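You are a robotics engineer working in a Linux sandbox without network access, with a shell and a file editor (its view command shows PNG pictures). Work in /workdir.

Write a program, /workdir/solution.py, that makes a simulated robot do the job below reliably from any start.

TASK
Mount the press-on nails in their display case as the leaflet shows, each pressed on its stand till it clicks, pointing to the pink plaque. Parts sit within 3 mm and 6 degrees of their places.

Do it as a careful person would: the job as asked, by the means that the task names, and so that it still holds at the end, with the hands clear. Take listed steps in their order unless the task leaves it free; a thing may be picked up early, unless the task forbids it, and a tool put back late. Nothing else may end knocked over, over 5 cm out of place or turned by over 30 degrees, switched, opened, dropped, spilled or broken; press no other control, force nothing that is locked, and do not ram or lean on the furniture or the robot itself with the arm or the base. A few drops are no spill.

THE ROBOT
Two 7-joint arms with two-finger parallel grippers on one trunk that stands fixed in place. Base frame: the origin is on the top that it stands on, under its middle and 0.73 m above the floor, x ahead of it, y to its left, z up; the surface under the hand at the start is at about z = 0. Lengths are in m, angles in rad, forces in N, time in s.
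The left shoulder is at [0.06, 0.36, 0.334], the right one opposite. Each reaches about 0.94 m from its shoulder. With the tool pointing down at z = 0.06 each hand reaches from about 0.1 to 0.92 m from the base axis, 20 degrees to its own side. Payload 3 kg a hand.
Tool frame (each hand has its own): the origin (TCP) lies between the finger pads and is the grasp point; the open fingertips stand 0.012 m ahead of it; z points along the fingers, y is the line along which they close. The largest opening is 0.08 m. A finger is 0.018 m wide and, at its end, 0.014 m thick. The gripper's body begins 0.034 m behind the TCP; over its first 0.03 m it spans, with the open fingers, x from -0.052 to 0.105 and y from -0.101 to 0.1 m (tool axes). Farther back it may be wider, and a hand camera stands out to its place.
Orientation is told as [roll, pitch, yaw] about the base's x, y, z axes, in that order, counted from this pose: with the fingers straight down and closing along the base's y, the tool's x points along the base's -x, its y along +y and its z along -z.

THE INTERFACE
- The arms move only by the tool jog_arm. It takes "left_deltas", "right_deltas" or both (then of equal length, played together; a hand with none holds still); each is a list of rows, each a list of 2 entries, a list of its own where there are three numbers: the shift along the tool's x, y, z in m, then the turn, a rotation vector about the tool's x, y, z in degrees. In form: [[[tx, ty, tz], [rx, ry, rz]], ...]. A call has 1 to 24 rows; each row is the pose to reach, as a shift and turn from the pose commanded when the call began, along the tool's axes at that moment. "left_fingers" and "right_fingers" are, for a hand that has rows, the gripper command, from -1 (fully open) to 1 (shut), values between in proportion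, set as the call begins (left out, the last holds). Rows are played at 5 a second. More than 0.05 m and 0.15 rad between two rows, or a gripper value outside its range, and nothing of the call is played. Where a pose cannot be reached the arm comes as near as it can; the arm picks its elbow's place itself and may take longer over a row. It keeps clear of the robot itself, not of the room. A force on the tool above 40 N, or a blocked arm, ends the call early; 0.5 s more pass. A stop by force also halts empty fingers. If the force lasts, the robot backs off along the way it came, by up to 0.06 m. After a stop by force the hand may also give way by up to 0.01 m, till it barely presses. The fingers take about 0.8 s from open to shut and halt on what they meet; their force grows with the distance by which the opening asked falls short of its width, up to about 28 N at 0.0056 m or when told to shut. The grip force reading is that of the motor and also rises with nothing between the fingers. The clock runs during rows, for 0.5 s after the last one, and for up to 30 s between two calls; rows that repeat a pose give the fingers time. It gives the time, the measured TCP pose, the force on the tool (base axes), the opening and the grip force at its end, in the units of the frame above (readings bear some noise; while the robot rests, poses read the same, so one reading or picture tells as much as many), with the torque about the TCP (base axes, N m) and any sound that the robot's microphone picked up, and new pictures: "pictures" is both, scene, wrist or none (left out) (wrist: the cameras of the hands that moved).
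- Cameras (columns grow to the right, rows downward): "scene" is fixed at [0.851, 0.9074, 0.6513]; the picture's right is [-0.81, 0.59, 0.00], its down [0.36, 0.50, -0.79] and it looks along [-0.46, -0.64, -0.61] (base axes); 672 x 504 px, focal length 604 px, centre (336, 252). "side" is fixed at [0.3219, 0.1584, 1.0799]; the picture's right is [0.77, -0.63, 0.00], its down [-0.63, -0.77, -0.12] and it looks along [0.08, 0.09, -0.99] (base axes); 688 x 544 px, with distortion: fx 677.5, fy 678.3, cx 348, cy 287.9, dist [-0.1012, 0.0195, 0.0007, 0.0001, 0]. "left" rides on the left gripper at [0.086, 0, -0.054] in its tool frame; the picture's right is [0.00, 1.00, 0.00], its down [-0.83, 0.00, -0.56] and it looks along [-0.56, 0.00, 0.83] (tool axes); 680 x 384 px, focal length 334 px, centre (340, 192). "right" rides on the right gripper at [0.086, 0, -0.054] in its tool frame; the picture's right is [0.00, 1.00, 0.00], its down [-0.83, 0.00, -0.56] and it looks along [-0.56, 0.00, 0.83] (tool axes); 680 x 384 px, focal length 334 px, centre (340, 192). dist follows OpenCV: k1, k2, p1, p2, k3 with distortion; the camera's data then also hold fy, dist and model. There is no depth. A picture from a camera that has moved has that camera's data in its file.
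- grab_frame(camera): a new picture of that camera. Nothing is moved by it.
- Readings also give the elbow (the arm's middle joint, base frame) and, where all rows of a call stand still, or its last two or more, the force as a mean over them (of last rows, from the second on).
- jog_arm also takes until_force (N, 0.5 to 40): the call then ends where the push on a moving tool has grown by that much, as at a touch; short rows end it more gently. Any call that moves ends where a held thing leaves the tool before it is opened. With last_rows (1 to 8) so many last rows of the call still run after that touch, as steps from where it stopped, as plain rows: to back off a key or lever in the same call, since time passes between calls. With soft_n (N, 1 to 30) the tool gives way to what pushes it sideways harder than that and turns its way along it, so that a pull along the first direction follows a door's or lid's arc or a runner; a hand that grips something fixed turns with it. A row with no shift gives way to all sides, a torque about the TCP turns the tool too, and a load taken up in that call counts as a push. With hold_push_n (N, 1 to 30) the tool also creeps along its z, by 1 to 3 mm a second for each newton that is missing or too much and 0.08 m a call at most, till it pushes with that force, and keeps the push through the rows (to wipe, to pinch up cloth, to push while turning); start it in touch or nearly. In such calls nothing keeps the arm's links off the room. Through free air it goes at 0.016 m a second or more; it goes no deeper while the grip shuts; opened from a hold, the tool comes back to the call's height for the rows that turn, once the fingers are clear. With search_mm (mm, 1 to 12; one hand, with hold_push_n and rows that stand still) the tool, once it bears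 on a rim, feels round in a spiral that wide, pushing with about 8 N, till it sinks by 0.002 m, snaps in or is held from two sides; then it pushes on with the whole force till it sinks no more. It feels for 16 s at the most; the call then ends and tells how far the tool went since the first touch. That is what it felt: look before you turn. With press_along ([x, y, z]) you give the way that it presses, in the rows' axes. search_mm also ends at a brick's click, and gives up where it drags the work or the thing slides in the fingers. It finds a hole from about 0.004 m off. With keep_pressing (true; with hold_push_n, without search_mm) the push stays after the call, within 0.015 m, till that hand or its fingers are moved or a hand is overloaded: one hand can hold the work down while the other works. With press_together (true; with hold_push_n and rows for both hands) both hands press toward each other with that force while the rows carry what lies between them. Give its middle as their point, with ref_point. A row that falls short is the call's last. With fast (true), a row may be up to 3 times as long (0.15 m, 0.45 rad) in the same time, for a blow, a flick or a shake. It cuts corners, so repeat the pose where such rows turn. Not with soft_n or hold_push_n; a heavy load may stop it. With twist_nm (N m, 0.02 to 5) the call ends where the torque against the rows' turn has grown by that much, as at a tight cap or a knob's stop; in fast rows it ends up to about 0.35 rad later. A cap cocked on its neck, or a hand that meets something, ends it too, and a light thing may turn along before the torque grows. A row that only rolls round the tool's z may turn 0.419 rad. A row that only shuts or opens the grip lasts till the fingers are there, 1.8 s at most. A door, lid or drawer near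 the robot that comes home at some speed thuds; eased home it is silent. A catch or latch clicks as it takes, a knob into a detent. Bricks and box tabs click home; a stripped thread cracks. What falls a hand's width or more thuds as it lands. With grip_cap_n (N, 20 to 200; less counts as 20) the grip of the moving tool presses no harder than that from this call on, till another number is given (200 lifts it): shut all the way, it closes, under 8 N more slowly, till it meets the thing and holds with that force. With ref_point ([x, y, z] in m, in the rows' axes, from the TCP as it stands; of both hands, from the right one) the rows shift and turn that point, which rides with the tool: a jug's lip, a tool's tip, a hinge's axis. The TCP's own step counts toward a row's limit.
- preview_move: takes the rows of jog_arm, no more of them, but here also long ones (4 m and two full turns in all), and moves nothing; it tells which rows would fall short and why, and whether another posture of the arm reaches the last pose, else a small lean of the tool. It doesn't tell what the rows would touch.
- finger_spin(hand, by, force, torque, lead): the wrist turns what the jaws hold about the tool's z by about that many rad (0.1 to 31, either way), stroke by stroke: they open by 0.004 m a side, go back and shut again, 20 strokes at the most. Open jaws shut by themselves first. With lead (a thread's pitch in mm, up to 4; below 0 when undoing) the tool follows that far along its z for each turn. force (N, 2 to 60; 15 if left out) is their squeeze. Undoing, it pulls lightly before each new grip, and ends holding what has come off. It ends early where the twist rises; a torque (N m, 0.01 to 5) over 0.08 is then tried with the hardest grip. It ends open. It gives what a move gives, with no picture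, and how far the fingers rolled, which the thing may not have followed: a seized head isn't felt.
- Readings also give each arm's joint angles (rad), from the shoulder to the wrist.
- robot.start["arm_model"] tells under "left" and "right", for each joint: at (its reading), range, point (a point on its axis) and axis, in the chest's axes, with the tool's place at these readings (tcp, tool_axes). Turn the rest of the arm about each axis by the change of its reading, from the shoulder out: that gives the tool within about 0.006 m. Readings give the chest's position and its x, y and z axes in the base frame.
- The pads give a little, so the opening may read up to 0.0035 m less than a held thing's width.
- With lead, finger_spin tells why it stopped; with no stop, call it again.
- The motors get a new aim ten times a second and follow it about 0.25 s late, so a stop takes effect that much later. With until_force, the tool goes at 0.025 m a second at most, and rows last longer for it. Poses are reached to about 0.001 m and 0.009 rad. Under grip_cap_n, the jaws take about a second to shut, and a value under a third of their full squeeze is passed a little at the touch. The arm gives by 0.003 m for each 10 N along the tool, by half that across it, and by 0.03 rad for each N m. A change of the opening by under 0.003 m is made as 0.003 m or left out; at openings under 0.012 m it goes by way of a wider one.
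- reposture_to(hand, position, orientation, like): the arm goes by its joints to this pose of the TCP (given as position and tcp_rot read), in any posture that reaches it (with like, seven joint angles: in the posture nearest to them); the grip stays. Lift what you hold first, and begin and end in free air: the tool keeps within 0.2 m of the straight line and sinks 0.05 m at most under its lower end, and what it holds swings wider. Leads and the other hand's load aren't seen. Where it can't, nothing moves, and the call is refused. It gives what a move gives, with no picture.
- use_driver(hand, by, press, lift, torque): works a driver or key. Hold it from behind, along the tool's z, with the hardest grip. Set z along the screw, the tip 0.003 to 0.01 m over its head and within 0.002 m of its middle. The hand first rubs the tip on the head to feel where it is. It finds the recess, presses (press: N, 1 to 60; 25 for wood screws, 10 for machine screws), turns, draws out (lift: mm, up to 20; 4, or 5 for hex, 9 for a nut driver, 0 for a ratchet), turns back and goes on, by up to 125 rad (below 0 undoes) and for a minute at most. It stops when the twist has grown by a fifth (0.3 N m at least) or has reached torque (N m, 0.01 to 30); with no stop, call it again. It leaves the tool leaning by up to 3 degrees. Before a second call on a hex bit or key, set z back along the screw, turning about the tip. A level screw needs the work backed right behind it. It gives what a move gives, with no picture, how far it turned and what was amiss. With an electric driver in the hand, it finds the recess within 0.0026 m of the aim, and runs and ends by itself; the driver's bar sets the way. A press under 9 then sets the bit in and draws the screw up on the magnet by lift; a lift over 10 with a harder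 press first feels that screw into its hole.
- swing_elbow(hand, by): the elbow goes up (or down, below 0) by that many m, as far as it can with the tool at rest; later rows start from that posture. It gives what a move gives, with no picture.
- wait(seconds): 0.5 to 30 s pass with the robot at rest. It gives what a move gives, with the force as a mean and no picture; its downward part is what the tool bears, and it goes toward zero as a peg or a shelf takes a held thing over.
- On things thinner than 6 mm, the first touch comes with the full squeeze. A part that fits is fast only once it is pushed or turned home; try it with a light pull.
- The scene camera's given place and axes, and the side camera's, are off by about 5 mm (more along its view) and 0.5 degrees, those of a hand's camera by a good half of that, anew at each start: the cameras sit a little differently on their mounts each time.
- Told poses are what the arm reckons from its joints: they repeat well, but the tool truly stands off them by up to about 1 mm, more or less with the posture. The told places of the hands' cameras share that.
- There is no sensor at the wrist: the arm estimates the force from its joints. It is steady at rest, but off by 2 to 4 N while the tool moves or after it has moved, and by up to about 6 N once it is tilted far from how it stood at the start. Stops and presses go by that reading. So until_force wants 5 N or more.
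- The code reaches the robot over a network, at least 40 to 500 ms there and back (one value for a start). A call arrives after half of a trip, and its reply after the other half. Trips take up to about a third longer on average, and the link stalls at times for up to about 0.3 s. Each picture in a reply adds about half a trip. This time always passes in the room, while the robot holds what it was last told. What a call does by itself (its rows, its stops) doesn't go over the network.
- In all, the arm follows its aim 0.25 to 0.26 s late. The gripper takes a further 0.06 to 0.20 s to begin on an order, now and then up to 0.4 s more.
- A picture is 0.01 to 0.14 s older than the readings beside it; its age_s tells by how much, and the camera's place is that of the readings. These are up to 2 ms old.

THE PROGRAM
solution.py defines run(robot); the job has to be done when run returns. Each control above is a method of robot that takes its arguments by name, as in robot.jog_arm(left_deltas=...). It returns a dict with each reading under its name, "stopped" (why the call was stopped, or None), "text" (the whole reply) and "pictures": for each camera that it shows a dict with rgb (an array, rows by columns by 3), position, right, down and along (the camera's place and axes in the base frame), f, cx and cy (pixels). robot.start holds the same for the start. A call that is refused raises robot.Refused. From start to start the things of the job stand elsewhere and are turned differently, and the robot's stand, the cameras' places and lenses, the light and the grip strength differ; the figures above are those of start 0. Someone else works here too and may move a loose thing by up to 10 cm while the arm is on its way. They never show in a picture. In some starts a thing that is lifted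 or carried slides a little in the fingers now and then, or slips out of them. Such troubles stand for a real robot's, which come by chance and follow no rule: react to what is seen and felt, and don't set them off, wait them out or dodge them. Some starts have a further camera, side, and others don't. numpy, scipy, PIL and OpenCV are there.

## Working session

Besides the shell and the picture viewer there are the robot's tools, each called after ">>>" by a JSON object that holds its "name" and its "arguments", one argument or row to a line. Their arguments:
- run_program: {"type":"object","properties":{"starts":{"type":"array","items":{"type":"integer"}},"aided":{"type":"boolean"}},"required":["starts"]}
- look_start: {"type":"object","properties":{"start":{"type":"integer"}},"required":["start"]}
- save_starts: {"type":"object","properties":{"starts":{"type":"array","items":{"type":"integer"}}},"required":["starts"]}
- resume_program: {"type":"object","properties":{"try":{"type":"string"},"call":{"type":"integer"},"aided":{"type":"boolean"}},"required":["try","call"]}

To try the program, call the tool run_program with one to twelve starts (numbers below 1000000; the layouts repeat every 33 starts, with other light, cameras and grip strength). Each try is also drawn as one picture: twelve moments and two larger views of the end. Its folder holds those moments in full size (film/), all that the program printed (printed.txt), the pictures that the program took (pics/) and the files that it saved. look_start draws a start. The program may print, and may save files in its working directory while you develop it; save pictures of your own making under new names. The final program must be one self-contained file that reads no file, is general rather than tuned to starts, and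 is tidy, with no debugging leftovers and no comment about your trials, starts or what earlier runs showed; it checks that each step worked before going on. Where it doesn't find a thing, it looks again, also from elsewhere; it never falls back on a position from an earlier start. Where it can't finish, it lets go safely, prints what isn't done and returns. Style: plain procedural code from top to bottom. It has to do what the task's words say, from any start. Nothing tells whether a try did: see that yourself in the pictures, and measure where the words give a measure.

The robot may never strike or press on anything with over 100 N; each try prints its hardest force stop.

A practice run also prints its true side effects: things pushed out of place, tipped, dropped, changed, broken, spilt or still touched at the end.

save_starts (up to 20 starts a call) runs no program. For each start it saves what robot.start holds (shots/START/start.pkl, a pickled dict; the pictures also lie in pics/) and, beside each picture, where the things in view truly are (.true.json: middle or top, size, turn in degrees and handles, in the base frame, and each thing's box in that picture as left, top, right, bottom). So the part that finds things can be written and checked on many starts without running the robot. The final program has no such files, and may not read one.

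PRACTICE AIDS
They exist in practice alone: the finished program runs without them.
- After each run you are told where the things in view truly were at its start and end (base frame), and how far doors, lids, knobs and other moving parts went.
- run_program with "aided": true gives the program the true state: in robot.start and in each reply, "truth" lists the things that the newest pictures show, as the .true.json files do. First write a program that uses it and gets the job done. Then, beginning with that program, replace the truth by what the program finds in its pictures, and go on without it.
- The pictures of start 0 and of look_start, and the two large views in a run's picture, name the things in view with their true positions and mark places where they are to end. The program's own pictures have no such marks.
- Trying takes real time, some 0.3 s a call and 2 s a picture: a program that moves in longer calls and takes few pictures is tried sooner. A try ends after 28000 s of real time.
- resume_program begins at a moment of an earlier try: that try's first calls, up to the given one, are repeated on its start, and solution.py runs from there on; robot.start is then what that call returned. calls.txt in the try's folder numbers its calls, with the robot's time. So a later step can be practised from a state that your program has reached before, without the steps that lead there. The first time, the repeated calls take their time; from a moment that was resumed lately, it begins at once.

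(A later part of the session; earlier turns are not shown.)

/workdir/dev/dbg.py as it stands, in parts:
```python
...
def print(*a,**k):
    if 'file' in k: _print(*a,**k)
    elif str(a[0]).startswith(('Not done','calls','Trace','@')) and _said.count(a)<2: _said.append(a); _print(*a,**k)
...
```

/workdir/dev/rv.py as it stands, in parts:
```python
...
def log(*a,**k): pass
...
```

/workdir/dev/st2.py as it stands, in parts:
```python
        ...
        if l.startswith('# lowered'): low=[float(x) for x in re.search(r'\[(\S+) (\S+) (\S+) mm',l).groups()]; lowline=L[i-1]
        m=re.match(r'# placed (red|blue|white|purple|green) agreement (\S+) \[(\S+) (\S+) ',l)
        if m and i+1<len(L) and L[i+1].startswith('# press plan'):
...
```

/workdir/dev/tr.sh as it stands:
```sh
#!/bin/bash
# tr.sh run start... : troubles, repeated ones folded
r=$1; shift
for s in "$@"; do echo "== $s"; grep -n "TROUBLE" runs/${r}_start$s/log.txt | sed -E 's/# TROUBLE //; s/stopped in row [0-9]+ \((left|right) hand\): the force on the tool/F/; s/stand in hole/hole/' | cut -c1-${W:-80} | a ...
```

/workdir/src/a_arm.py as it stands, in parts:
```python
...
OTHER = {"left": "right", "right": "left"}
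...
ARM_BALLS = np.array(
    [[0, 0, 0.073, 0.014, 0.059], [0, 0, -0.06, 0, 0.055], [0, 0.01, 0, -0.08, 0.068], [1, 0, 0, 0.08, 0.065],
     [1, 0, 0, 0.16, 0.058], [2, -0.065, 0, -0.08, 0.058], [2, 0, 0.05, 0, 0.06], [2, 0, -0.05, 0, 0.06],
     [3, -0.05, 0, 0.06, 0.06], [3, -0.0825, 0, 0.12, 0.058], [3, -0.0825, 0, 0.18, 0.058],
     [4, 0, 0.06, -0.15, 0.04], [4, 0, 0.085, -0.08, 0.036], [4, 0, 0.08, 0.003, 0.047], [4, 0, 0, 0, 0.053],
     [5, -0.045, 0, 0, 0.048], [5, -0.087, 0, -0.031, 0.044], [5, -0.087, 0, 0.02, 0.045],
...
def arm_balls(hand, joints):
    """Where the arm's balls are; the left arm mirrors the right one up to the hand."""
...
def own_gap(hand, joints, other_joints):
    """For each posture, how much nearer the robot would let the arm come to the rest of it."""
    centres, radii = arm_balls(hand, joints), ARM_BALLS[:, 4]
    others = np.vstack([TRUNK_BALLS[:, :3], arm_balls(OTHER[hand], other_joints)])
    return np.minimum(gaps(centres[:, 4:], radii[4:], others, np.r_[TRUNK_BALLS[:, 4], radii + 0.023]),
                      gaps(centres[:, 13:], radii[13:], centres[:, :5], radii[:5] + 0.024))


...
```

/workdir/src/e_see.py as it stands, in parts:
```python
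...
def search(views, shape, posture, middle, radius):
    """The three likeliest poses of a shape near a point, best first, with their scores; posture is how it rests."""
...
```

>>> {"name": "run_program", "arguments": {
  "starts": [543,544,545,546,547,548,549,550,551,552,553,554],
  "aided": true
}}

```text
start 543: the program ran to its end; ended at 794 s after 390 calls; force stops 0; side effects: none; picture: runs/057_start543/film.png
truly, at the start (base frame, m): nail display base middle [0.365, -0.272, 0.011], turned 24.0 degrees; nail stand middle [0.202, -0.326, 0.023], turned -154.0 degrees; nail stand middle [0.205, -0.083, 0.023], turned -158.0 degrees; nail stand middle [0.512, -0.201, 0.023], turned -75.0 degrees; nail stand middle [0.153, -0.167, 0.023], turned -20.0 degrees; nail stand middle [0.124, -0.237, 0.023], turned -74.0 degrees; clear cover middle [0.304, -0.118, 0.034], turned 56.0 degrees; red nail tip middle [0.575, -0.303, 0.03], turned -35.0 degrees; blue nail tip middle [0.574, -0.413, 0.03], turned -35.0 degrees; white nail tip middle [0.511, -0.364, 0.03], turned 145.0 degrees; purple nail tip middle [0.613, -0.326, 0.03], turned 145.0 degrees; green nail tip middle [0.542, -0.39, 0.031], turned -35.0 degrees; leaflet middle [0.579, 0.036, 0.133], turned -36.0 degrees; nail drying block middle [0.571, -0.347, 0.016], turned -35.0 degrees
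truly, at the end (base frame, m): nail display base middle [0.392, -0.246, 0.011], turned 48.0 degrees; nail stand middle [0.417, -0.217, 0.037], turned -151.0 degrees; nail stand middle [0.392, -0.246, 0.037], turned -79.0 degrees; nail stand middle [0.341, -0.303, 0.037], turned 79.0 degrees; nail stand middle [0.366, -0.274, 0.037], turned -16.0 degrees; nail stand middle [0.442, -0.189, 0.037], turned -100.0 degrees; clear cover middle [0.392, -0.246, 0.048], turned 48.0 degrees; red nail tip middle [0.343, -0.304, 0.058], turned 48.0 degrees; blue nail tip middle [0.368, -0.275, 0.058], turned 49.0 degrees; white nail tip middle [0.393, -0.247, 0.058], turned 49.0 degrees; purple nail tip middle [0.418, -0.218, 0.058], turned 49.0 degrees; green nail tip middle [0.443, -0.19, 0.058], turned 48.0 degrees; nail drying block middle [0.571, -0.347, 0.016], turned -35.0 degrees; leaflet middle [0.579, 0.036, 0.133], turned -36.0 degrees
calls 390 pics 82 real 984 cpu 115

start 544: the program ran to its end; ended at 1046 s after 503 calls; force stops 0; side effects: none; picture: runs/057_start544/film.png
truly, at the start (base frame, m): nail display base middle [0.363, -0.196, 0.011], turned -127.0 degrees; nail stand middle [0.22, -0.172, 0.023], turned -147.0 degrees; nail stand middle [0.311, -0.107, 0.023], turned -79.0 degrees; nail stand middle [0.123, -0.06, 0.023], turned 92.0 degrees; nail stand middle [0.169, -0.324, 0.023], turned 39.0 degrees; nail stand middle [0.092, -0.114, 0.023], turned -102.0 degrees; clear cover middle [0.588, -0.258, 0.034], turned -41.0 degrees; red nail tip middle [0.475, -0.438, 0.03], turned -59.0 degrees; blue nail tip middle [0.429, -0.537, 0.03], turned -59.0 degrees; white nail tip middle [0.391, -0.467, 0.03], turned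 121.0 degrees; purple nail tip middle [0.5, -0.474, 0.03], turned 121.0 degrees; green nail tip middle [0.409, -0.503, 0.031], turned -59.0 degrees; leaflet middle [0.618, 0.033, 0.133], turned -54.0 degrees; nail drying block middle [0.453, -0.476, 0.016], turned -59.0 degrees
truly, at the end (base frame, m): nail display base middle [0.364, -0.195, 0.011], turned -127.0 degrees; nail stand middle [0.387, -0.164, 0.037], turned 131.0 degrees; nail stand middle [0.41, -0.134, 0.037], turned -95.0 degrees; nail stand middle [0.364, -0.195, 0.037], turned -61.0 degrees; nail stand middle [0.318, -0.255, 0.037], turned -11.0 degrees; nail stand middle [0.341, -0.225, 0.037], turned 56.0 degrees; clear cover middle [0.364, -0.196, 0.048], turned 53.0 degrees; red nail tip middle [0.409, -0.133, 0.058], turned -127.0 degrees; blue nail tip middle [0.386, -0.163, 0.058], turned -128.0 degrees; white nail tip middle [0.363, -0.194, 0.058], turned -128.0 degrees; purple nail tip middle [0.339, -0.224, 0.058], turned -125.0 degrees; green nail tip middle [0.316, -0.254, 0.058], turned -125.0 degrees; nail polish bottle middle [0.371, 0.414, 0.037], turned -41.0 degrees; nail polish bottle middle [0.265, 0.47, 0.037], turned -37.0 degrees; nail drying block middle [0.453, -0.476, 0.016], turned -59.0 degrees; leaflet middle [0.618, 0.033, 0.133], turned -54.0 degrees
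calls 503 pics 111 real 1095 cpu 77

start 545: the program ran to its end; ended at 1280 s after 711 calls; force stops 1, the hardest at 40 N; side effects: none; picture: runs/057_start545/film.png
truly, at the start (base frame, m): nail display base middle [0.431, 0.36, 0.011], turned 139.0 degrees; nail stand middle [0.256, 0.307, 0.023], turned 56.0 degrees; nail stand middle [0.503, 0.548, 0.023], turned -152.0 degrees; nail stand middle [0.25, 0.244, 0.023], turned 61.0 degrees; nail stand middle [0.464, 0.064, 0.023], turned 128.0 degrees; nail stand middle [0.366, 0.146, 0.023], turned -38.0 degrees; clear cover middle [0.623, 0.246, 0.034], turned -153.0 degrees; red nail tip middle [0.154, 0.096, 0.03], turned -154.0 degrees; blue nail tip middle [0.058, 0.149, 0.03], turned -154.0 degrees; white nail tip middle [0.132, 0.181, 0.03], turned 26.0 degrees; purple nail tip middle [0.116, 0.073, 0.03], turned 26.0 degrees; green nail tip middle [0.094, 0.166, 0.031], turned -154.0 degrees; leaflet middle [0.61, -0.038, 0.133], turned -140.0 degrees
truly, at the end (base frame, m): nail display base middle [0.472, 0.397, 0.011], turned 157.0 degrees; nail stand middle [0.403, 0.427, 0.037], turned -43.0 degrees; nail stand middle [0.542, 0.367, 0.037], turned -100.0 degrees; nail stand middle [0.437, 0.411, 0.037], turned -48.0 degrees; nail stand middle [0.472, 0.397, 0.037], turned -49.0 degrees; nail stand middle [0.507, 0.382, 0.037], turned -45.0 degrees; clear cover middle [0.472, 0.396, 0.048], turned 157.0 degrees; red nail tip middle [0.542, 0.368, 0.058], turned 157.0 degrees; blue nail tip middle [0.508, 0.384, 0.058], turned 156.0 degrees; white nail tip middle [0.473, 0.398, 0.058], turned 157.0 degrees; purple nail tip middle [0.438, 0.413, 0.058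], turned 156.0 degrees; green nail tip middle [0.403, 0.428, 0.058], turned 156.0 degrees; nail polish bottle middle [0.265, -0.47, 0.037], turned -149.0 degrees; nail polish bottle middle [0.209, -0.576, 0.037], turned -128.0 degrees
calls 711 pics 156 real 1558 cpu 147

start 546: the program ran to its end; ended at 940 s after 507 calls; force stops 0; side effects: none; picture: runs/057_start546/film.png
truly, at the start (base frame, m): nail display base middle [0.253, -0.256, 0.011], turned 134.0 degrees; nail stand middle [0.414, -0.22, 0.023], turned -145.0 degrees; nail stand middle [0.331, -0.213, 0.023], turned -21.0 degrees; nail stand middle [0.218, -0.401, 0.023], turned 120.0 degrees; nail stand middle [0.027, -0.183, 0.023], turned 121.0 degrees; nail stand middle [0.2, -0.05, 0.023], turned -9.0 degrees; clear cover middle [0.538, -0.205, 0.034], turned -36.0 degrees; red nail tip middle [0.485, -0.333, 0.03], turned -55.0 degrees; blue nail tip middle [0.447, -0.436, 0.03], turned -55.0 degrees; white nail tip middle [0.404, -0.368, 0.03], turned 125.0 degrees; purple nail tip middle [0.513, -0.367, 0.03], turned 125.0 degrees; green nail tip middle [0.424, -0.403, 0.031], turned -55.0 degrees; leaflet middle [0.585, -0.008, 0.133], turned -47.0 degrees; nail drying block middle [0.466, -0.373, 0.016], turned -55.0 degrees
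truly, at the end (base frame, m): nail display base middle [0.279, -0.233, 0.011], turned 113.0 degrees; nail stand middle [0.294, -0.268, 0.037], turned -61.0 degrees; nail stand middle [0.308, -0.303, 0.037], turned 77.0 degrees; nail stand middle [0.249, -0.162, 0.037], turned -142.0 degrees; nail stand middle [0.264, -0.198, 0.037], turned -21.0 degrees; nail stand middle [0.279, -0.233, 0.037], turned -122.0 degrees; clear cover middle [0.279, -0.233, 0.048], turned -67.0 degrees; red nail tip middle [0.31, -0.302, 0.058], turned 117.0 degrees; blue nail tip middle [0.295, -0.267, 0.058], turned 116.0 degrees; white nail tip middle [0.281, -0.232, 0.058], turned 113.0 degrees; purple nail tip middle [0.266, -0.197, 0.058], turned 113.0 degrees; green nail tip middle [0.251, -0.162, 0.058], turned 113.0 degrees; nail drying block middle [0.468, -0.331, 0.016], turned -79.0 degrees; leaflet middle [0.585, -0.008, 0.133], turned -47.0 degrees
calls 507 pics 102 real 1149 cpu 99

start 547: the program ran to its end; ended at 789 s after 409 calls; force stops 0; side effects: none; picture: runs/057_start547/film.png
truly, at the start (base frame, m): nail display base middle [0.249, -0.185, 0.011], turned 5.0 degrees; nail stand middle [0.134, -0.004, 0.023], turned 14.0 degrees; nail stand middle [0.329, 0.053, 0.023], turned 53.0 degrees; nail stand middle [0.073, -0.162, 0.023], turned -8.0 degrees; nail stand middle [0.197, 0.077, 0.023], turned 146.0 degrees; nail stand middle [0.149, 0.118, 0.023], turned -98.0 degrees; clear cover middle [0.415, -0.113, 0.034], turned -43.0 degrees; red nail tip middle [0.387, -0.364, 0.03], turned -60.0 degrees; blue nail tip middle [0.339, -0.462, 0.03], turned -60.0 degrees; white nail tip middle [0.303, -0.391, 0.03], turned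 120.0 degrees; purple nail tip middle [0.412, -0.4, 0.03], turned 120.0 degrees; green nail tip middle [0.32, -0.427, 0.031], turned -60.0 degrees; leaflet middle [0.559, 0.1, 0.133], turned -39.0 degrees; nail drying block middle [0.365, -0.402, 0.016], turned -60.0 degrees
truly, at the end (base frame, m): nail display base middle [0.273, -0.155, 0.011], turned -19.0 degrees; nail stand middle [0.273, -0.155, 0.037], turned -170.0 degrees; nail stand middle [0.201, -0.131, 0.037], turned 49.0 degrees; nail stand middle [0.237, -0.143, 0.037], turned 93.0 degrees; nail stand middle [0.309, -0.168, 0.037], turned 154.0 degrees; nail stand middle [0.345, -0.18, 0.037], turned -86.0 degrees; clear cover middle [0.273, -0.154, 0.048], turned 161.0 degrees; red nail tip middle [0.201, -0.132, 0.058], turned -19.0 degrees; blue nail tip middle [0.237, -0.144, 0.058], turned -20.0 degrees; white nail tip middle [0.272, -0.157, 0.058], turned -22.0 degrees; purple nail tip middle [0.308, -0.169, 0.058], turned -19.0 degrees; green nail tip middle [0.344, -0.182, 0.058], turned -18.0 degrees; nail drying block middle [0.365, -0.402, 0.016], turned -60.0 degrees; leaflet middle [0.559, 0.1, 0.133], turned -39.0 degrees
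calls 409 pics 85 real 975 cpu 80

start 548: the program ran to its end; ended at 702 s after 398 calls; force stops 0; side effects: none; picture: runs/057_start548/film.png
truly, at the start (base frame, m): nail display base middle [0.249, 0.347, 0.011], turned 36.0 degrees; nail stand middle [0.34, 0.467, 0.023], turned -6.0 degrees; nail stand middle [0.239, 0.49, 0.023], turned -158.0 degrees; nail stand middle [0.382, 0.44, 0.023], turned -6.0 degrees; nail stand middle [0.48, 0.453, 0.023], turned -95.0 degrees; nail stand middle [0.393, 0.189, 0.023], turned 150.0 degrees; clear cover middle [0.503, 0.214, 0.034], turned -52.0 degrees; red nail tip middle [0.245, 0.024, 0.03], turned -166.0 degrees; blue nail tip middle [0.163, 0.097, 0.03], turned -166.0 degrees; white nail tip middle [0.242, 0.112, 0.03], turned 14.0 degrees; purple nail tip middle [0.203, 0.01, 0.03], turned 14.0 degrees; green nail tip middle [0.202, 0.106, 0.031], turned -166.0 degrees; leaflet middle [0.623, -0.01, 0.133], turned -133.0 degrees
truly, at the end (base frame, m): nail display base middle [0.269, 0.319, 0.011], turned 44.0 degrees; nail stand middle [0.268, 0.32, 0.037], turned 9.0 degrees; nail stand middle [0.296, 0.346, 0.037], turned -174.0 degrees; nail stand middle [0.241, 0.293, 0.037], turned 82.0 degrees; nail stand middle [0.323, 0.372, 0.037], turned -20.0 degrees; nail stand middle [0.214, 0.266, 0.037], turned -166.0 degrees; clear cover middle [0.269, 0.318, 0.048], turned 44.0 degrees; red nail tip middle [0.215, 0.265, 0.058], turned 43.0 degrees; blue nail tip middle [0.242, 0.292, 0.058], turned 45.0 degrees; white nail tip middle [0.27, 0.318, 0.058], turned 44.0 degrees; purple nail tip middle [0.297, 0.344, 0.058], turned 45.0 degrees; green nail tip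 middle [0.324, 0.371, 0.058], turned 43.0 degrees; nail drying block middle [0.214, 0.056, 0.016], turned -166.0 degrees
calls 398 pics 86 real 951 cpu 91

start 549: the program ran to its end; ended at 1083 s after 595 calls; force stops 0; side effects: none; picture: runs/057_start549/film.png
truly, at the start (base frame, m): nail display base middle [0.153, -0.173, 0.011], turned -105.0 degrees; nail stand middle [0.459, -0.267, 0.023], turned 110.0 degrees; nail stand middle [0.322, -0.168, 0.023], turned -41.0 degrees; nail stand middle [0.286, -0.217, 0.023], turned 36.0 degrees; nail stand middle [0.205, 0.022, 0.023], turned 154.0 degrees; nail stand middle [0.116, 0.076, 0.023], turned -114.0 degrees; clear cover middle [0.432, -0.111, 0.034], turned -5.0 degrees; red nail tip middle [0.46, -0.416, 0.03], turned -73.0 degrees; blue nail tip middle [0.392, -0.502, 0.03], turned -73.0 degrees; white nail tip middle [0.372, -0.424, 0.03], turned 107.0 degrees; purple nail tip middle [0.477, -0.458, 0.03], turned 107.0 degrees; green nail tip middle [0.381, -0.463, 0.031], turned -73.0 degrees; nail drying block middle [0.43, -0.449, 0.016], turned -73.0 degrees; leaflet middle [0.649, 0.029, 0.133], turned -47.0 degrees
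truly, at the end (base frame, m): nail display base middle [0.182, -0.146, 0.011], turned -83.0 degrees; nail stand middle [0.182, -0.145, 0.037], turned 58.0 degrees; nail stand middle [0.186, -0.184, 0.037], turned -179.0 degrees; nail stand middle [0.177, -0.108, 0.037], turned 102.0 degrees; nail stand middle [0.172, -0.07, 0.037], turned 56.0 degrees; nail stand middle [0.192, -0.222, 0.037], turned -92.0 degrees; clear cover middle [0.182, -0.145, 0.048], turned 97.0 degrees; red nail tip middle [0.171, -0.071, 0.058], turned -81.0 degrees; blue nail tip middle [0.175, -0.108, 0.058], turned -81.0 degrees; white nail tip middle [0.181, -0.146, 0.058], turned -82.0 degrees; purple nail tip middle [0.185, -0.184, 0.058], turned -82.0 degrees; green nail tip middle [0.19, -0.222, 0.058], turned -80.0 degrees; nail drying block middle [0.43, -0.409, 0.016], turned -98.0 degrees
calls 595 pics 131 real 1264 cpu 108

start 550: the program ran to its end; ended at 834 s after 429 calls; force stops 0; side effects: none; picture: runs/057_start550/film.png
truly, at the start (base frame, m): nail display base middle [0.283, -0.225, 0.011], turned 139.0 degrees; nail stand middle [0.128, -0.172, 0.023], turned -17.0 degrees; nail stand middle [0.273, -0.362, 0.023], turned -130.0 degrees; nail stand middle [0.461, -0.381, 0.023], turned 53.0 degrees; nail stand middle [0.03, -0.142, 0.023], turned -7.0 degrees; nail stand middle [0.223, -0.047, 0.023], turned -143.0 degrees; clear cover middle [0.385, -0.078, 0.034], turned -167.0 degrees; red nail tip middle [0.577, -0.267, 0.03], turned -42.0 degrees; blue nail tip middle [0.563, -0.376, 0.03], turned -42.0 degrees; white nail tip middle [0.506, -0.319, 0.03], turned 138.0 degrees; purple nail tip middle [0.612, -0.294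, 0.03], turned 138.0 degrees; green nail tip middle [0.533, -0.349, 0.031], turned -42.0 degrees; leaflet middle [0.617, 0.026, 0.133], turned -44.0 degrees; nail drying block middle [0.568, -0.31, 0.016], turned -42.0 degrees
truly, at the end (base frame, m): nail display base middle [0.252, -0.153, 0.011], turned 144.0 degrees; nail stand middle [0.283, -0.175, 0.037], turned 52.0 degrees; nail stand middle [0.252, -0.153, 0.037], turned -10.0 degrees; nail stand middle [0.19, -0.109, 0.037], turned 108.0 degrees; nail stand middle [0.221, -0.131, 0.037], turned -131.0 degrees; nail stand middle [0.313, -0.198, 0.037], turned -29.0 degrees; clear cover middle [0.252, -0.154, 0.048], turned -36.0 degrees; red nail tip middle [0.314, -0.196, 0.058], turned 144.0 degrees; blue nail tip middle [0.284, -0.174, 0.058], turned 145.0 degrees; white nail tip middle [0.253, -0.152, 0.058], turned 145.0 degrees; purple nail tip middle [0.222, -0.129, 0.058], turned 143.0 degrees; green nail tip middle [0.191, -0.108, 0.058], turned 145.0 degrees; nail drying block middle [0.568, -0.31, 0.016], turned -42.0 degrees; leaflet middle [0.617, 0.026, 0.133], turned -44.0 degrees
calls 429 pics 86 real 1057 cpu 89

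start 551: the program ran to its end; ended at 1638 s after 800 calls; force stops 0; side effects: none; picture: runs/057_start551/film.png
truly, at the start (base frame, m): nail display base middle [0.288, 0.355, 0.011], turned -25.0 degrees; nail stand middle [0.423, 0.45, 0.023], turned 83.0 degrees; nail stand middle [0.479, 0.431, 0.023], turned 16.0 degrees; nail stand middle [0.454, 0.35, 0.023], turned -22.0 degrees; nail stand middle [0.609, 0.431, 0.023], turned -50.0 degrees; nail stand middle [0.505, 0.546, 0.023], turned -39.0 degrees; clear cover middle [0.602, 0.24, 0.034], turned 66.0 degrees; red nail tip middle [0.344, 0.033, 0.03], turned -107.0 degrees; blue nail tip middle [0.24, 0.0, 0.03], turned -107.0 degrees; white nail tip middle [0.266, 0.075, 0.03], turned 73.0 degrees; purple nail tip middle [0.334, -0.01, 0.03], turned 73.0 degrees; green nail tip middle [0.251, 0.038, 0.031], turned -107.0 degrees; leaflet middle [0.704, 0.043, 0.133], turned -136.0 degrees; nail drying block middle [0.301, 0.023, 0.016], turned -107.0 degrees
truly, at the end (base frame, m): nail display base middle [0.323, 0.357, 0.011], turned -46.0 degrees; nail stand middle [0.323, 0.358, 0.037], turned 61.0 degrees; nail stand middle [0.297, 0.384, 0.037], turned 15.0 degrees; nail stand middle [0.27, 0.412, 0.037], turned 36.0 degrees; nail stand middle [0.376, 0.303, 0.037], turned -127.0 degrees; nail stand middle [0.349, 0.33, 0.037], turned -96.0 degrees; clear cover middle [0.323, 0.358, 0.048], turned 134.0 degrees; red nail tip middle [0.269, 0.411, 0.058], turned -44.0 degrees; blue nail tip middle [0.296, 0.383, 0.058], turned -50.0 degrees; white nail tip middle [0.322, 0.356, 0.058], turned -45.0 degrees; purple nail tip middle [0.348, 0.329, 0.058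], turned -46.0 degrees; green nail tip middle [0.375, 0.302, 0.058], turned -46.0 degrees; nail polish bottle middle [0.301, -0.435, 0.037], turned -149.0 degrees; nail drying block middle [0.301, 0.023, 0.016], turned -107.0 degrees; nail polish bottle middle [0.244, -0.541, 0.037], turned -128.0 degrees
calls 800 pics 194 real 1797 cpu 170

start 552: the program ran to its end; ended at 1084 s after 606 calls; force stops 0; side effects: none; picture: runs/057_start552/film.png
truly, at the start (base frame, m): nail display base middle [0.359, 0.228, 0.011], turned -125.0 degrees; nail stand middle [0.373, 0.504, 0.023], turned 95.0 degrees; nail stand middle [0.531, 0.46, 0.023], turned 62.0 degrees; nail stand middle [0.243, 0.263, 0.023], turned -2.0 degrees; nail stand middle [0.449, 0.465, 0.023], turned -140.0 degrees; nail stand middle [0.487, 0.361, 0.023], turned -150.0 degrees; clear cover middle [0.552, 0.242, 0.034], turned 35.0 degrees; red nail tip middle [0.235, 0.037, 0.03], turned -147.0 degrees; blue nail tip middle [0.134, 0.079, 0.03], turned -147.0 degrees; white nail tip middle [0.203, 0.119, 0.03], turned 33.0 degrees; purple nail tip middle [0.2, 0.01, 0.03], turned 33.0 degrees; green nail tip middle [0.167, 0.1, 0.031], turned -147.0 degrees; leaflet middle [0.593, 0.022, 0.133], turned -130.0 degrees
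truly, at the end (base frame, m): nail display base middle [0.361, 0.231, 0.011], turned -125.0 degrees; nail stand middle [0.361, 0.231, 0.037], turned 6.0 degrees; nail stand middle [0.339, 0.2, 0.037], turned -45.0 degrees; nail stand middle [0.404, 0.293, 0.037], turned -82.0 degrees; nail stand middle [0.383, 0.262, 0.037], turned 156.0 degrees; nail stand middle [0.318, 0.168, 0.037], turned -31.0 degrees; clear cover middle [0.361, 0.231, 0.048], turned -125.0 degrees; red nail tip middle [0.403, 0.294, 0.058], turned -125.0 degrees; blue nail tip middle [0.381, 0.263, 0.058], turned -125.0 degrees; white nail tip middle [0.359, 0.232, 0.058], turned -126.0 degrees; purple nail tip middle [0.338, 0.201, 0.058], turned -127.0 degrees; green nail tip middle [0.316, 0.169, 0.058], turned -123.0 degrees; nail drying block middle [0.224, 0.086, 0.016], turned -159.0 degrees; leaflet middle [0.593, 0.022, 0.133], turned -130.0 degrees; nail polish bottle middle [0.301, -0.435, 0.037], turned -149.0 degrees; nail polish bottle middle [0.244, -0.541, 0.037], turned -128.0 degrees
calls 606 pics 139 real 1285 cpu 127

start 553: the program ran to its end; ended at 944 s after 535 calls; force stops 0; side effects: none; picture: runs/057_start553/film.png
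truly, at the start (base frame, m): nail display base middle [0.266, 0.337, 0.011], turned 126.0 degrees; nail stand middle [0.635, 0.214, 0.023], turned 31.0 degrees; nail stand middle [0.523, 0.29, 0.023], turned 22.0 degrees; nail stand middle [0.406, 0.417, 0.023], turned -75.0 degrees; nail stand middle [0.562, 0.184, 0.023], turned -52.0 degrees; nail stand middle [0.603, 0.345, 0.023], turned -173.0 degrees; clear cover middle [0.402, 0.118, 0.034], turned 169.0 degrees; red nail tip middle [0.314, -0.022, 0.03], turned -112.0 degrees; blue nail tip middle [0.207, -0.046, 0.03], turned -112.0 degrees; white nail tip middle [0.24, 0.027, 0.03], turned 68.0 degrees; purple nail tip middle [0.3, -0.064, 0.03], turned 68.0 degrees; green nail tip middle [0.222, -0.009, 0.031], turned -112.0 degrees; leaflet middle [0.674, 0.026, 0.133], turned -140.0 degrees; nail drying block middle [0.27, -0.028, 0.016], turned -112.0 degrees
truly, at the end (base frame, m): nail display base middle [0.294, 0.308, 0.011], turned 103.0 degrees; nail stand middle [0.294, 0.309, 0.037], turned 89.0 degrees; nail stand middle [0.311, 0.234, 0.037], turned -176.0 degrees; nail stand middle [0.286, 0.346, 0.037], turned -108.0 degrees; nail stand middle [0.303, 0.272, 0.037], turned -131.0 degrees; nail stand middle [0.277, 0.383, 0.037], turned -86.0 degrees; clear cover middle [0.294, 0.308, 0.048], turned 103.0 degrees; red nail tip middle [0.313, 0.235, 0.058], turned 105.0 degrees; blue nail tip middle [0.305, 0.272, 0.058], turned 103.0 degrees; white nail tip middle [0.296, 0.309, 0.058], turned 103.0 degrees; purple nail tip middle [0.287, 0.346, 0.058], turned 104.0 degrees; green nail tip middle [0.279, 0.383, 0.058], turned 102.0 degrees; nail drying block middle [0.241, -0.056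, 0.016], turned -88.0 degrees
calls 535 pics 107 real 1262 cpu 120

start 554: the program ran to its end; ended at 1178 s after 588 calls; force stops 1, the hardest at 40 N; side effects: none; picture: runs/057_start554/film.png
truly, at the start (base frame, m): nail display base middle [0.244, -0.321, 0.011], turned 144.0 degrees; nail stand middle [0.083, -0.156, 0.023], turned 10.0 degrees; nail stand middle [0.362, 0.014, 0.023], turned 136.0 degrees; nail stand middle [0.363, -0.327, 0.023], turned 43.0 degrees; nail stand middle [0.1, -0.242, 0.023], turned 38.0 degrees; nail stand middle [0.3, 0.023, 0.023], turned -117.0 degrees; clear cover middle [0.383, -0.202, 0.034], turned -24.0 degrees; red nail tip middle [0.474, -0.349, 0.03], turned -44.0 degrees; blue nail tip middle [0.456, -0.457, 0.03], turned -44.0 degrees; white nail tip middle [0.401, -0.399, 0.03], turned 136.0 degrees; purple nail tip middle [0.508, -0.377, 0.03], turned 136.0 degrees; green nail tip middle [0.427, -0.429, 0.031], turned -44.0 degrees; leaflet middle [0.7, -0.028, 0.133], turned -43.0 degrees; nail drying block middle [0.463, -0.392, 0.016], turned -44.0 degrees
truly, at the end (base frame, m): nail display base middle [0.274, -0.295, 0.011], turned 120.0 degrees; nail stand middle [0.255, -0.263, 0.037], turned -135.0 degrees; nail stand middle [0.292, -0.329, 0.037], turned -72.0 degrees; nail stand middle [0.312, -0.361, 0.037], turned 87.0 degrees; nail stand middle [0.236, -0.23, 0.037], turned 54.0 degrees; nail stand middle [0.273, -0.296, 0.037], turned 2.0 degrees; clear cover middle [0.273, -0.296, 0.048], turned 120.0 degrees; red nail tip middle [0.313, -0.361, 0.058], turned 118.0 degrees; blue nail tip middle [0.294, -0.328, 0.058], turned 117.0 degrees;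 white nail tip middle [0.275, -0.295, 0.058], turned 119.0 degrees; purple nail tip middle [0.257, -0.262, 0.058], turned 120.0 degrees; green nail tip middle [0.237, -0.229, 0.058], turned 119.0 degrees; nail drying block middle [0.464, -0.351, 0.016], turned -56.0 degrees
calls 588 pics 125 real 1425 cpu 196
```

```bash
cd /workdir; W=64 M=700 dev/tr.sh 057 543 544 545 546 547 548 549 550 551 552 553 554; cat runs/05[1245]_*/log.txt runs/057*/log.txt | grep TROUBLE | sed -E 's/# TROUBLE (stand in hole [0-9]|[a-z]+ nail|cover) //; s/stand [0-9]/stand/; s/(red|blue|white|purple|green)/N/g; s/(left|right)/H/g; s/row [0-9]+/row/; s/at [0-9]+ N.*//' | cut -c1-110 | sort | uniq -c | sort -rn | head -24
```

```text
== 543
== 544
500:white nail the white nail sits askew in the fingers | 617:white nail the white isn't in its place 
== 545
80:hole 1 the base isn't where it was | 466:red nail the red isn't in its place | 640:blue nail the blue isn't in its place | 770:white nail the blue isn't in its place | 886:white nail the white isn't in its place | 1040:purple nail the purple isn't in its place | 1276:cover the cover doesn't go in 
== 546
296:hole 5 the right hand fell short: out of reach  x2
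== 547
== 548
== 549
345:red nail the right hand can't get low enough x3 | 737:purple nail the blue isn't in its place | 862:purple nail the purple isn't in its place 
== 550
90:hole 1 the base isn't where it was | 170:hole 1 the stand 0 doesn't go in 
== 551
456:blue nail the blue slipped out of the fingers | 641:white nail the white isn't in its place | 726:purple nail the purple slipped out of the fingers x2 | 847:purple nail the purple nail sits askew in the fingers | 921:purple nail the purple slipped out of the fingers | 1046:purple nail the purple nail sits askew in the fingers | 1256:purple nail the purple isn't in its place 
== 552
86:hole 1 the stand 1 slipped out of the fingers | 123:hole 1 the cover slipped out of the fingers | 181:hole 1 the stand 1 slipped out of the fingers | 730:white nail the white isn't in its place | 872:green nail the green nail sits askew in the fingers | 935:green nail the green doesn't go in  x2
== 553
663:green nail the place for the green is out of reach | 766:green nail the green isn't where it was 
== 554
87:hole 1 the left hand fell short: out of reach | 838:purple nail the purple isn't in its place 
     40 the N isn't in its place
     23 the H hand fell short: out of reach
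     22 the stand is out of reach
     21 the stand slipped out of the fingers
     16 the N nail sits askew in the fingers
     16 the N is out of reach
     15 the N slipped out of the fingers
      8 the base isn't where it was
      8 the N doesn't go in
      7 the stand doesn't go in
      6 the N isn't where it was
      4 can't find the N
      3 the fingers didn't get the N
      3 the cover slipped out of the fingers
      3 the H hand can't get low enough
      2 the place for the N is out of reach
      2 the cover isn't where it was
      2 the cover doesn't go in
      2 the H hand fell short: stopped in row (H hand): the force on the tool changed by as much as was asked; the com
      1 the stand isn't in its place
      1 the H hand fell short: stopped in row (H hand): the force on the tool passed its limit 
      1 the H arm was stopped on its way: stopped (H hand): the arm was blocked (forearm on the other arm); the comman
```

```bash
cd /workdir && sed -n '826,838p;893,903p' runs/055_start532/log.txt | sed -E "s/'position': \[[^]]*\],//; s/, /,/g" | cut -c1-330; grep -l "blocked" runs/0[45]*/log.txt | tr '\n' ' '; cat runs/04[4-9]*/log.txt runs/05*/log.txt | grep -v TROUBLE | grep -o "blocked ([^)]*)" | sort | uniq -c
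```

```text
449 jog_arm r {'right_deltas': (2,[[0.0,0.0,0.0],[0.0,0.0,0.0]]),'right_fingers': 0.36} -> 985.5 [0.3262,-0.086,0.0139] [-0.002,0.004,-0.576] F [0.4,0.4,0.0] w 0.0277 [0.77,0.365,0.016,2.719,-0.051,0.059,1.412] []
# after grip [0.2 0.3 0.1 mm -0.1 -0.2 -0.1 deg] 0.0277 asked 0.0256 holds
450 jog_arm r {'right_deltas': (5,[[-0.0,-0.0,-0.012],[0.0,0.0,0.0]])} -> 987.4 [0.3264,-0.0855,0.0254] [-0.002,0.004,-0.576] F [0.9,-0.1,0.7] w 0.0277 [0.764,0.321,0.023,2.73,-0.047,0.093,1.41] []
451 jog_arm r {'right_deltas': (5,[[-0.0,-0.0,-0.078],[0.0,0.0,0.0]])} -> 989.3 [0.3261,-0.0856,0.1037] [-0.002,0.004,-0.576] F [0.2,1.1,1.0] w 0.0277 [0.737,0.03,0.063,2.78,0.002,0.333,1.374] []
452 jog_arm r {'right_deltas': (2,[[-0.0,-0.0,-0.0162],[0.0,0.0,0.0]])} -> 990.6 [0.3259,-0.0857,0.1195] [-0.002,0.004,-0.576] F [1.5,0.2,0.8] w 0.0277 [0.737,-0.026,0.065,2.784,0.012,0.386,1.367] []
# carry cost 5.8
453 reposture_to r { 'like': [0.487,0.942,0.852,1.56,-0.855,0.968,1.307]} -> 993.7 [0.3496,0.2843,0.1195] [0.028,-0.058,0.299] F [0.0,-0.6,1.1] w 0.0277 [0.518,0.92,0.808,1.56,-0.812,0.955,1.288] []
454 reposture_to { 'like': [0.544,1.286,1.295,1.264,-1.211,1.409,0.982]} REFUSED it found no way there; nothing moved
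455 reposture_to r { 'like': [0.531,1.103,1.051,1.412,-1.011,1.182,1.135]} -> 995.5 [0.2948,0.3239,0.1355] [0.0,-0.029,0.576] F [0.1,-1.2,-0.4] w 0.0277 [0.557,1.063,0.993,1.421,-0.953,1.147,1.119] []
456 reposture_to { 'like': [0.544,1.286,1.295,1.264,-1.211,1.409,0.982]} REFUSED it found no way there; nothing moved
457 jog_arm r {'right_deltas': (3,[[-0.0012,0.0244,-0.0231],[0.1045,1.7933,-10.2247]])} -> 997.2 [0.2879,0.3345,0.1472] [-0.003,-0.018,0.664] F [0.9,-0.2,0.1] w 0.0277 [0.59,1.073,1.005,1.36,-0.937,1.196,1.021] ['right hand out of reach,approached as far as the arm can: row 2 (row 2: the arm would meet the other arm; short by 0.
# TROUBLE white nail the right hand fell short: out of reach
# carry cost 11.8
491 jog_arm r {'right_deltas': (2,[[0.0,0.0,0.0],[0.0,0.0,0.0]]),'right_fingers': 0.36} -> 1067.5 [0.328,0.0852,0.0149] [0.0,-0.152,-0.045] F [0.6,-0.1,1.0] w 0.0277 [1.065,0.543,-0.056,2.304,-0.442,0.244,1.491] []
# after grip [-0.0 0.2 -0.3 mm -0.0 0.1 -0.1 deg] 0.0277 asked 0.0256 holds
492 jog_arm r {'right_deltas': (4,[[-0.0018,-0.0,-0.0119],[0.0,0.0,0.0]])} -> 1069.2 [0.3281,0.0846,0.0267] [0.0,-0.152,-0.045] F [1.0,0.8,-0.6] w 0.0277 [1.056,0.51,-0.045,2.316,-0.433,0.265,1.478] []
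493 jog_arm r {'right_deltas': (5,[[-0.0117,-0.0,-0.0771],[0.0,0.0,0.0]])} -> 1071.2 [0.328,0.0853,0.1055] [0.0,-0.152,-0.045] F [1.3,-0.8,0.4] w 0.0277 [1.002,0.3,0.028,2.367,-0.347,0.426,1.388] []
494 jog_arm r {'right_deltas': (2,[[-0.0022,-0.0,-0.0147],[0.0,0.0,0.0]])} -> 1072.4 [0.328,0.0853,0.1203] [0.0,-0.152,-0.045] F [-0.3,0.9,0.3] w 0.0277 [0.995,0.264,0.038,2.37,-0.33,0.457,1.37] []
# carry cost 5.1
495 reposture_to r { 'like': [0.459,0.919,0.824,1.523,-1.026,1.037,0.945]} -> 1075.0 [0.4223,0.2619,0.1345] [-0.157,-0.178,0.691] F [-0.1,0.8,0.1] w 0.0277 [0.45,0.93,0.841,1.517,-1.037,1.051,0.946] []
496 reposture_to r { 'like': [0.563,1.057,1.042,1.432,-1.083,1.113,1.032]} -> 1076.7 [0.2847,0.3455,0.1592] [-0.016,-0.158,0.754] F [0.4,-0.2,0.5] w 0.0277 [0.597,1.018,0.979,1.429,-1.031,1.089,1.019] ['the left upper arm leant on something,up to 21 N','stopped (right hand): the arm was blocked (forearm on the other arm); the co
# TROUBLE white nail the right arm was stopped on its way: stopped (right hand): the arm was blocked (forearm on the other arm); the commanded pose is now the measured one
497 reposture_to r { 'like': [0.96,1.046,0.186,1.0,-0.031,1.095,1.297]} -> 1079.3 [0.4206,0.3365,0.1186] [0.045,0.124,-0.225] F [-0.1,-0.2,0.4] w 0.0277 [0.965,1.045,0.178,1.002,-0.026,1.093,1.295] ['the left upper arm leant on something,up to 11 N']
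498 reposture_to r { 'like': [0.683,1.026,0.11,0.885,0.53,1.156,1.582]} -> 1081.1 [0.5998,0.255,0.2072] [-0.007,0.592,-1.053] F [0.9,-2.9,0.0] w 0.0277 [0.684,1.033,0.106,0.871,0.534,1.166,1.587] []
runs/044_start334/log.txt runs/045_start378/log.txt runs/055_start532/log.txt       5 blocked (arm near the other arm)
      1 blocked (forearm on the other arm)
```

```bash
cd /workdir && grep -c "leant on\|touched\|struck\|brushed" runs/04[4-9]*/log.txt runs/05*/log.txt | grep -v ":0" | tr '\n' ' '; echo; cat runs/04[4-9]*/log.txt runs/05*/log.txt | grep -o "'the [a-z ]* \(leant\|touched\|struck\|brushed\)[^']*'" | sed -E 's/[0-9]+ N//' | sort | uniq -c; cd dev; cat > /tmp/t7.py <<'EOF'
import sys; sys.path.insert(0,'/workdir/dev')
from rv import *
def detail(hand,q,o):
    c=arm_balls(hand,q[None])[0]; oc=arm_balls(OTHER[hand],o); R=ARM_BALLS[:,4]
    d=np.linalg.norm(c[:,None]-oc,axis=-1)-R[:,None]-R; d[:4]=9; i,j=np.unravel_index(d.argmin(),d.shape)
    return 'own %.3f balls %d-%d gap %.3f'%(own_gap(hand,q[None],o)[0],i,j,d.min())
for d in sorted(glob.glob('/workdir/runs/04[4-9]*')+glob.glob('/workdir/runs/05*')):
    q={}; n=0
    for i,l in enumerate(open(d+'/log.txt')):
        m=re.match(r'\d+ (\w+) ([lr]) .* w \S+ (\[[^]]*\])',l)
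        if not m: continue
        h='left' if m[2]=='l' else 'right'; q[h]=np.array(eval(m[3]))
        if ('leant' in l or 'blocked' in l or 'meet the other arm' in l) and OTHER[h] in q and n<3:
            n+=1; like=re.search(r"'like': (\[[^]]*\])",l)
            print(d[-12:],i+1,m[1][:3],h[0],detail(h,q[h],q[OTHER[h]]),'| goal '+detail(h,np.array(eval(like[1])),q[OTHER[h]]) if like else '',re.findall(r'leant[^N]*N|blocked \([^)]*\)|meet the other',l))
EOF
python3 /tmp/t7.py | head -40
```

```text
runs/044_start334/log.txt:1 runs/045_start367/log.txt:1 runs/055_start532/log.txt:2 
      2 'the left upper arm leant on something, up to '
      1 'the right forearm leant on something, up to '
      1 'the right wrist leant on something, up to '
044_start334 733 jog r own 0.002 balls 13-0 gap 0.025  ['meet the other']
044_start334 745 jog r own 0.002 balls 13-0 gap 0.025  ['meet the other']
044_start334 756 jog r own 0.003 balls 13-0 gap 0.026  ['meet the other']
044_start356 85 jog l own -0.000 balls 13-0 gap 0.023  ['meet the other']
044_start356 1458 jog l own 0.012 balls 23-0 gap 0.035  ['meet the other']
045_start367 749 jog r own 0.002 balls 13-0 gap 0.025  ['meet the other']
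045_start367 754 jog r own 0.001 balls 13-0 gap 0.024  ['meet the other']
045_start367 758 jog r own 0.001 balls 13-0 gap 0.024  ['meet the other']
045_start378 332 jog l own -0.002 balls 13-0 gap 0.021  ['blocked (arm near the other arm)']
045_start378 334 jog l own -0.002 balls 13-0 gap 0.021  ['blocked (arm near the other arm)']
045_start383 1068 jog r own 0.006 balls 13-0 gap 0.029  ['meet the other']
045_start391 912 jog r own 0.019 balls 23-0 gap 0.042  ['meet the other']
050_start487 974 jog r own 0.016 balls 23-0 gap 0.039  ['meet the other']
050_start488 98 jog l own -0.000 balls 13-0 gap 0.023  ['meet the other']
051_start499 717 jog r own 0.001 balls 13-0 gap 0.024  ['meet the other']
051_start499 722 jog r own 0.000 balls 13-0 gap 0.023  ['meet the other']
051_start499 726 jog r own 0.000 balls 13-0 gap 0.023  ['meet the other']
054_start521 1795 jog l own 0.010 balls 23-0 gap 0.033  ['meet the other']
055_start532 836 jog r own 0.002 balls 13-0 gap 0.025  ['meet the other']
055_start532 841 jog r own 0.003 balls 13-0 gap 0.026  ['meet the other']
055_start532 845 jog r own 0.003 balls 13-0 gap 0.026  ['meet the other']
057_start548 761 jog r own 0.011 balls 17-0 gap 0.034  ['meet the other']
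057_start554 86 jog l own -0.000 balls 13-0 gap 0.023  ['meet the other']
057_start554 1078 jog l own 0.012 balls 23-0 gap 0.035  ['meet the other']
```

```bash
cd /workdir && ls src dev | head -80 && wc -l src/*.py && grep -n "own_gap" src/*.py | head -30
```

```text
dev:
a.png
ask.py
ask2.py
b.png
body.py
body2.py
body3.py
body4.py
body5.py
body6.py
build.py
col.py
cov.py
cv.py
data.py
dbg.py
drops.py
ed.py
eg.py
ev.sh
exp2.py
exp_body.py
exp_cover.py
exp_drag.py
exp_drop.py
exp_drop2.py
exp_flip.py
exp_gap.py
exp_hand.py
exp_ins.py
exp_nail.py
exp_ref.py
exp_resume.py
exp_skip.py
exp_snap.py
exp_survey.py
exp_sweep.py
fake.py
fe.py
fs.py
fu.py
fu2.py
fu3.py
g1.py
g2.py
g3.py
g4.py
g5.py
g6.py
g7.py
g8.py
g9.py
gp.py
gr.py
h1.py
h10.py
h11.py
h12.py
h2.py
h3.py
h4.py
h5.py
h6.py
h7.py
h8.py
h9.py
hist.py
it.py
k1.py
k2.py
k3.py
k4.py
k5.py
k6.py
k6all.sh
k7.py
kin.py
lay.png
lay.py
  207 src/a_arm.py
  160 src/b_things.py
  356 src/c_plan.py
  192 src/d_move.py
  250 src/e_see.py
  347 src/f_find.py
  515 src/g_job.py
 2027 total
src/a_arm.py:189:def own_gap(hand, joints, other_joints):
src/c_plan.py:35:    own, room = own_gap(hand, joints, rest_posture(OTHER[hand])), room_gap(hand, joints, planes)
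src/d_move.py:66:        return np.minimum(own_gap(hand, joints, joints_of(OTHER[hand])) - 0.02, room - 0.025)
```

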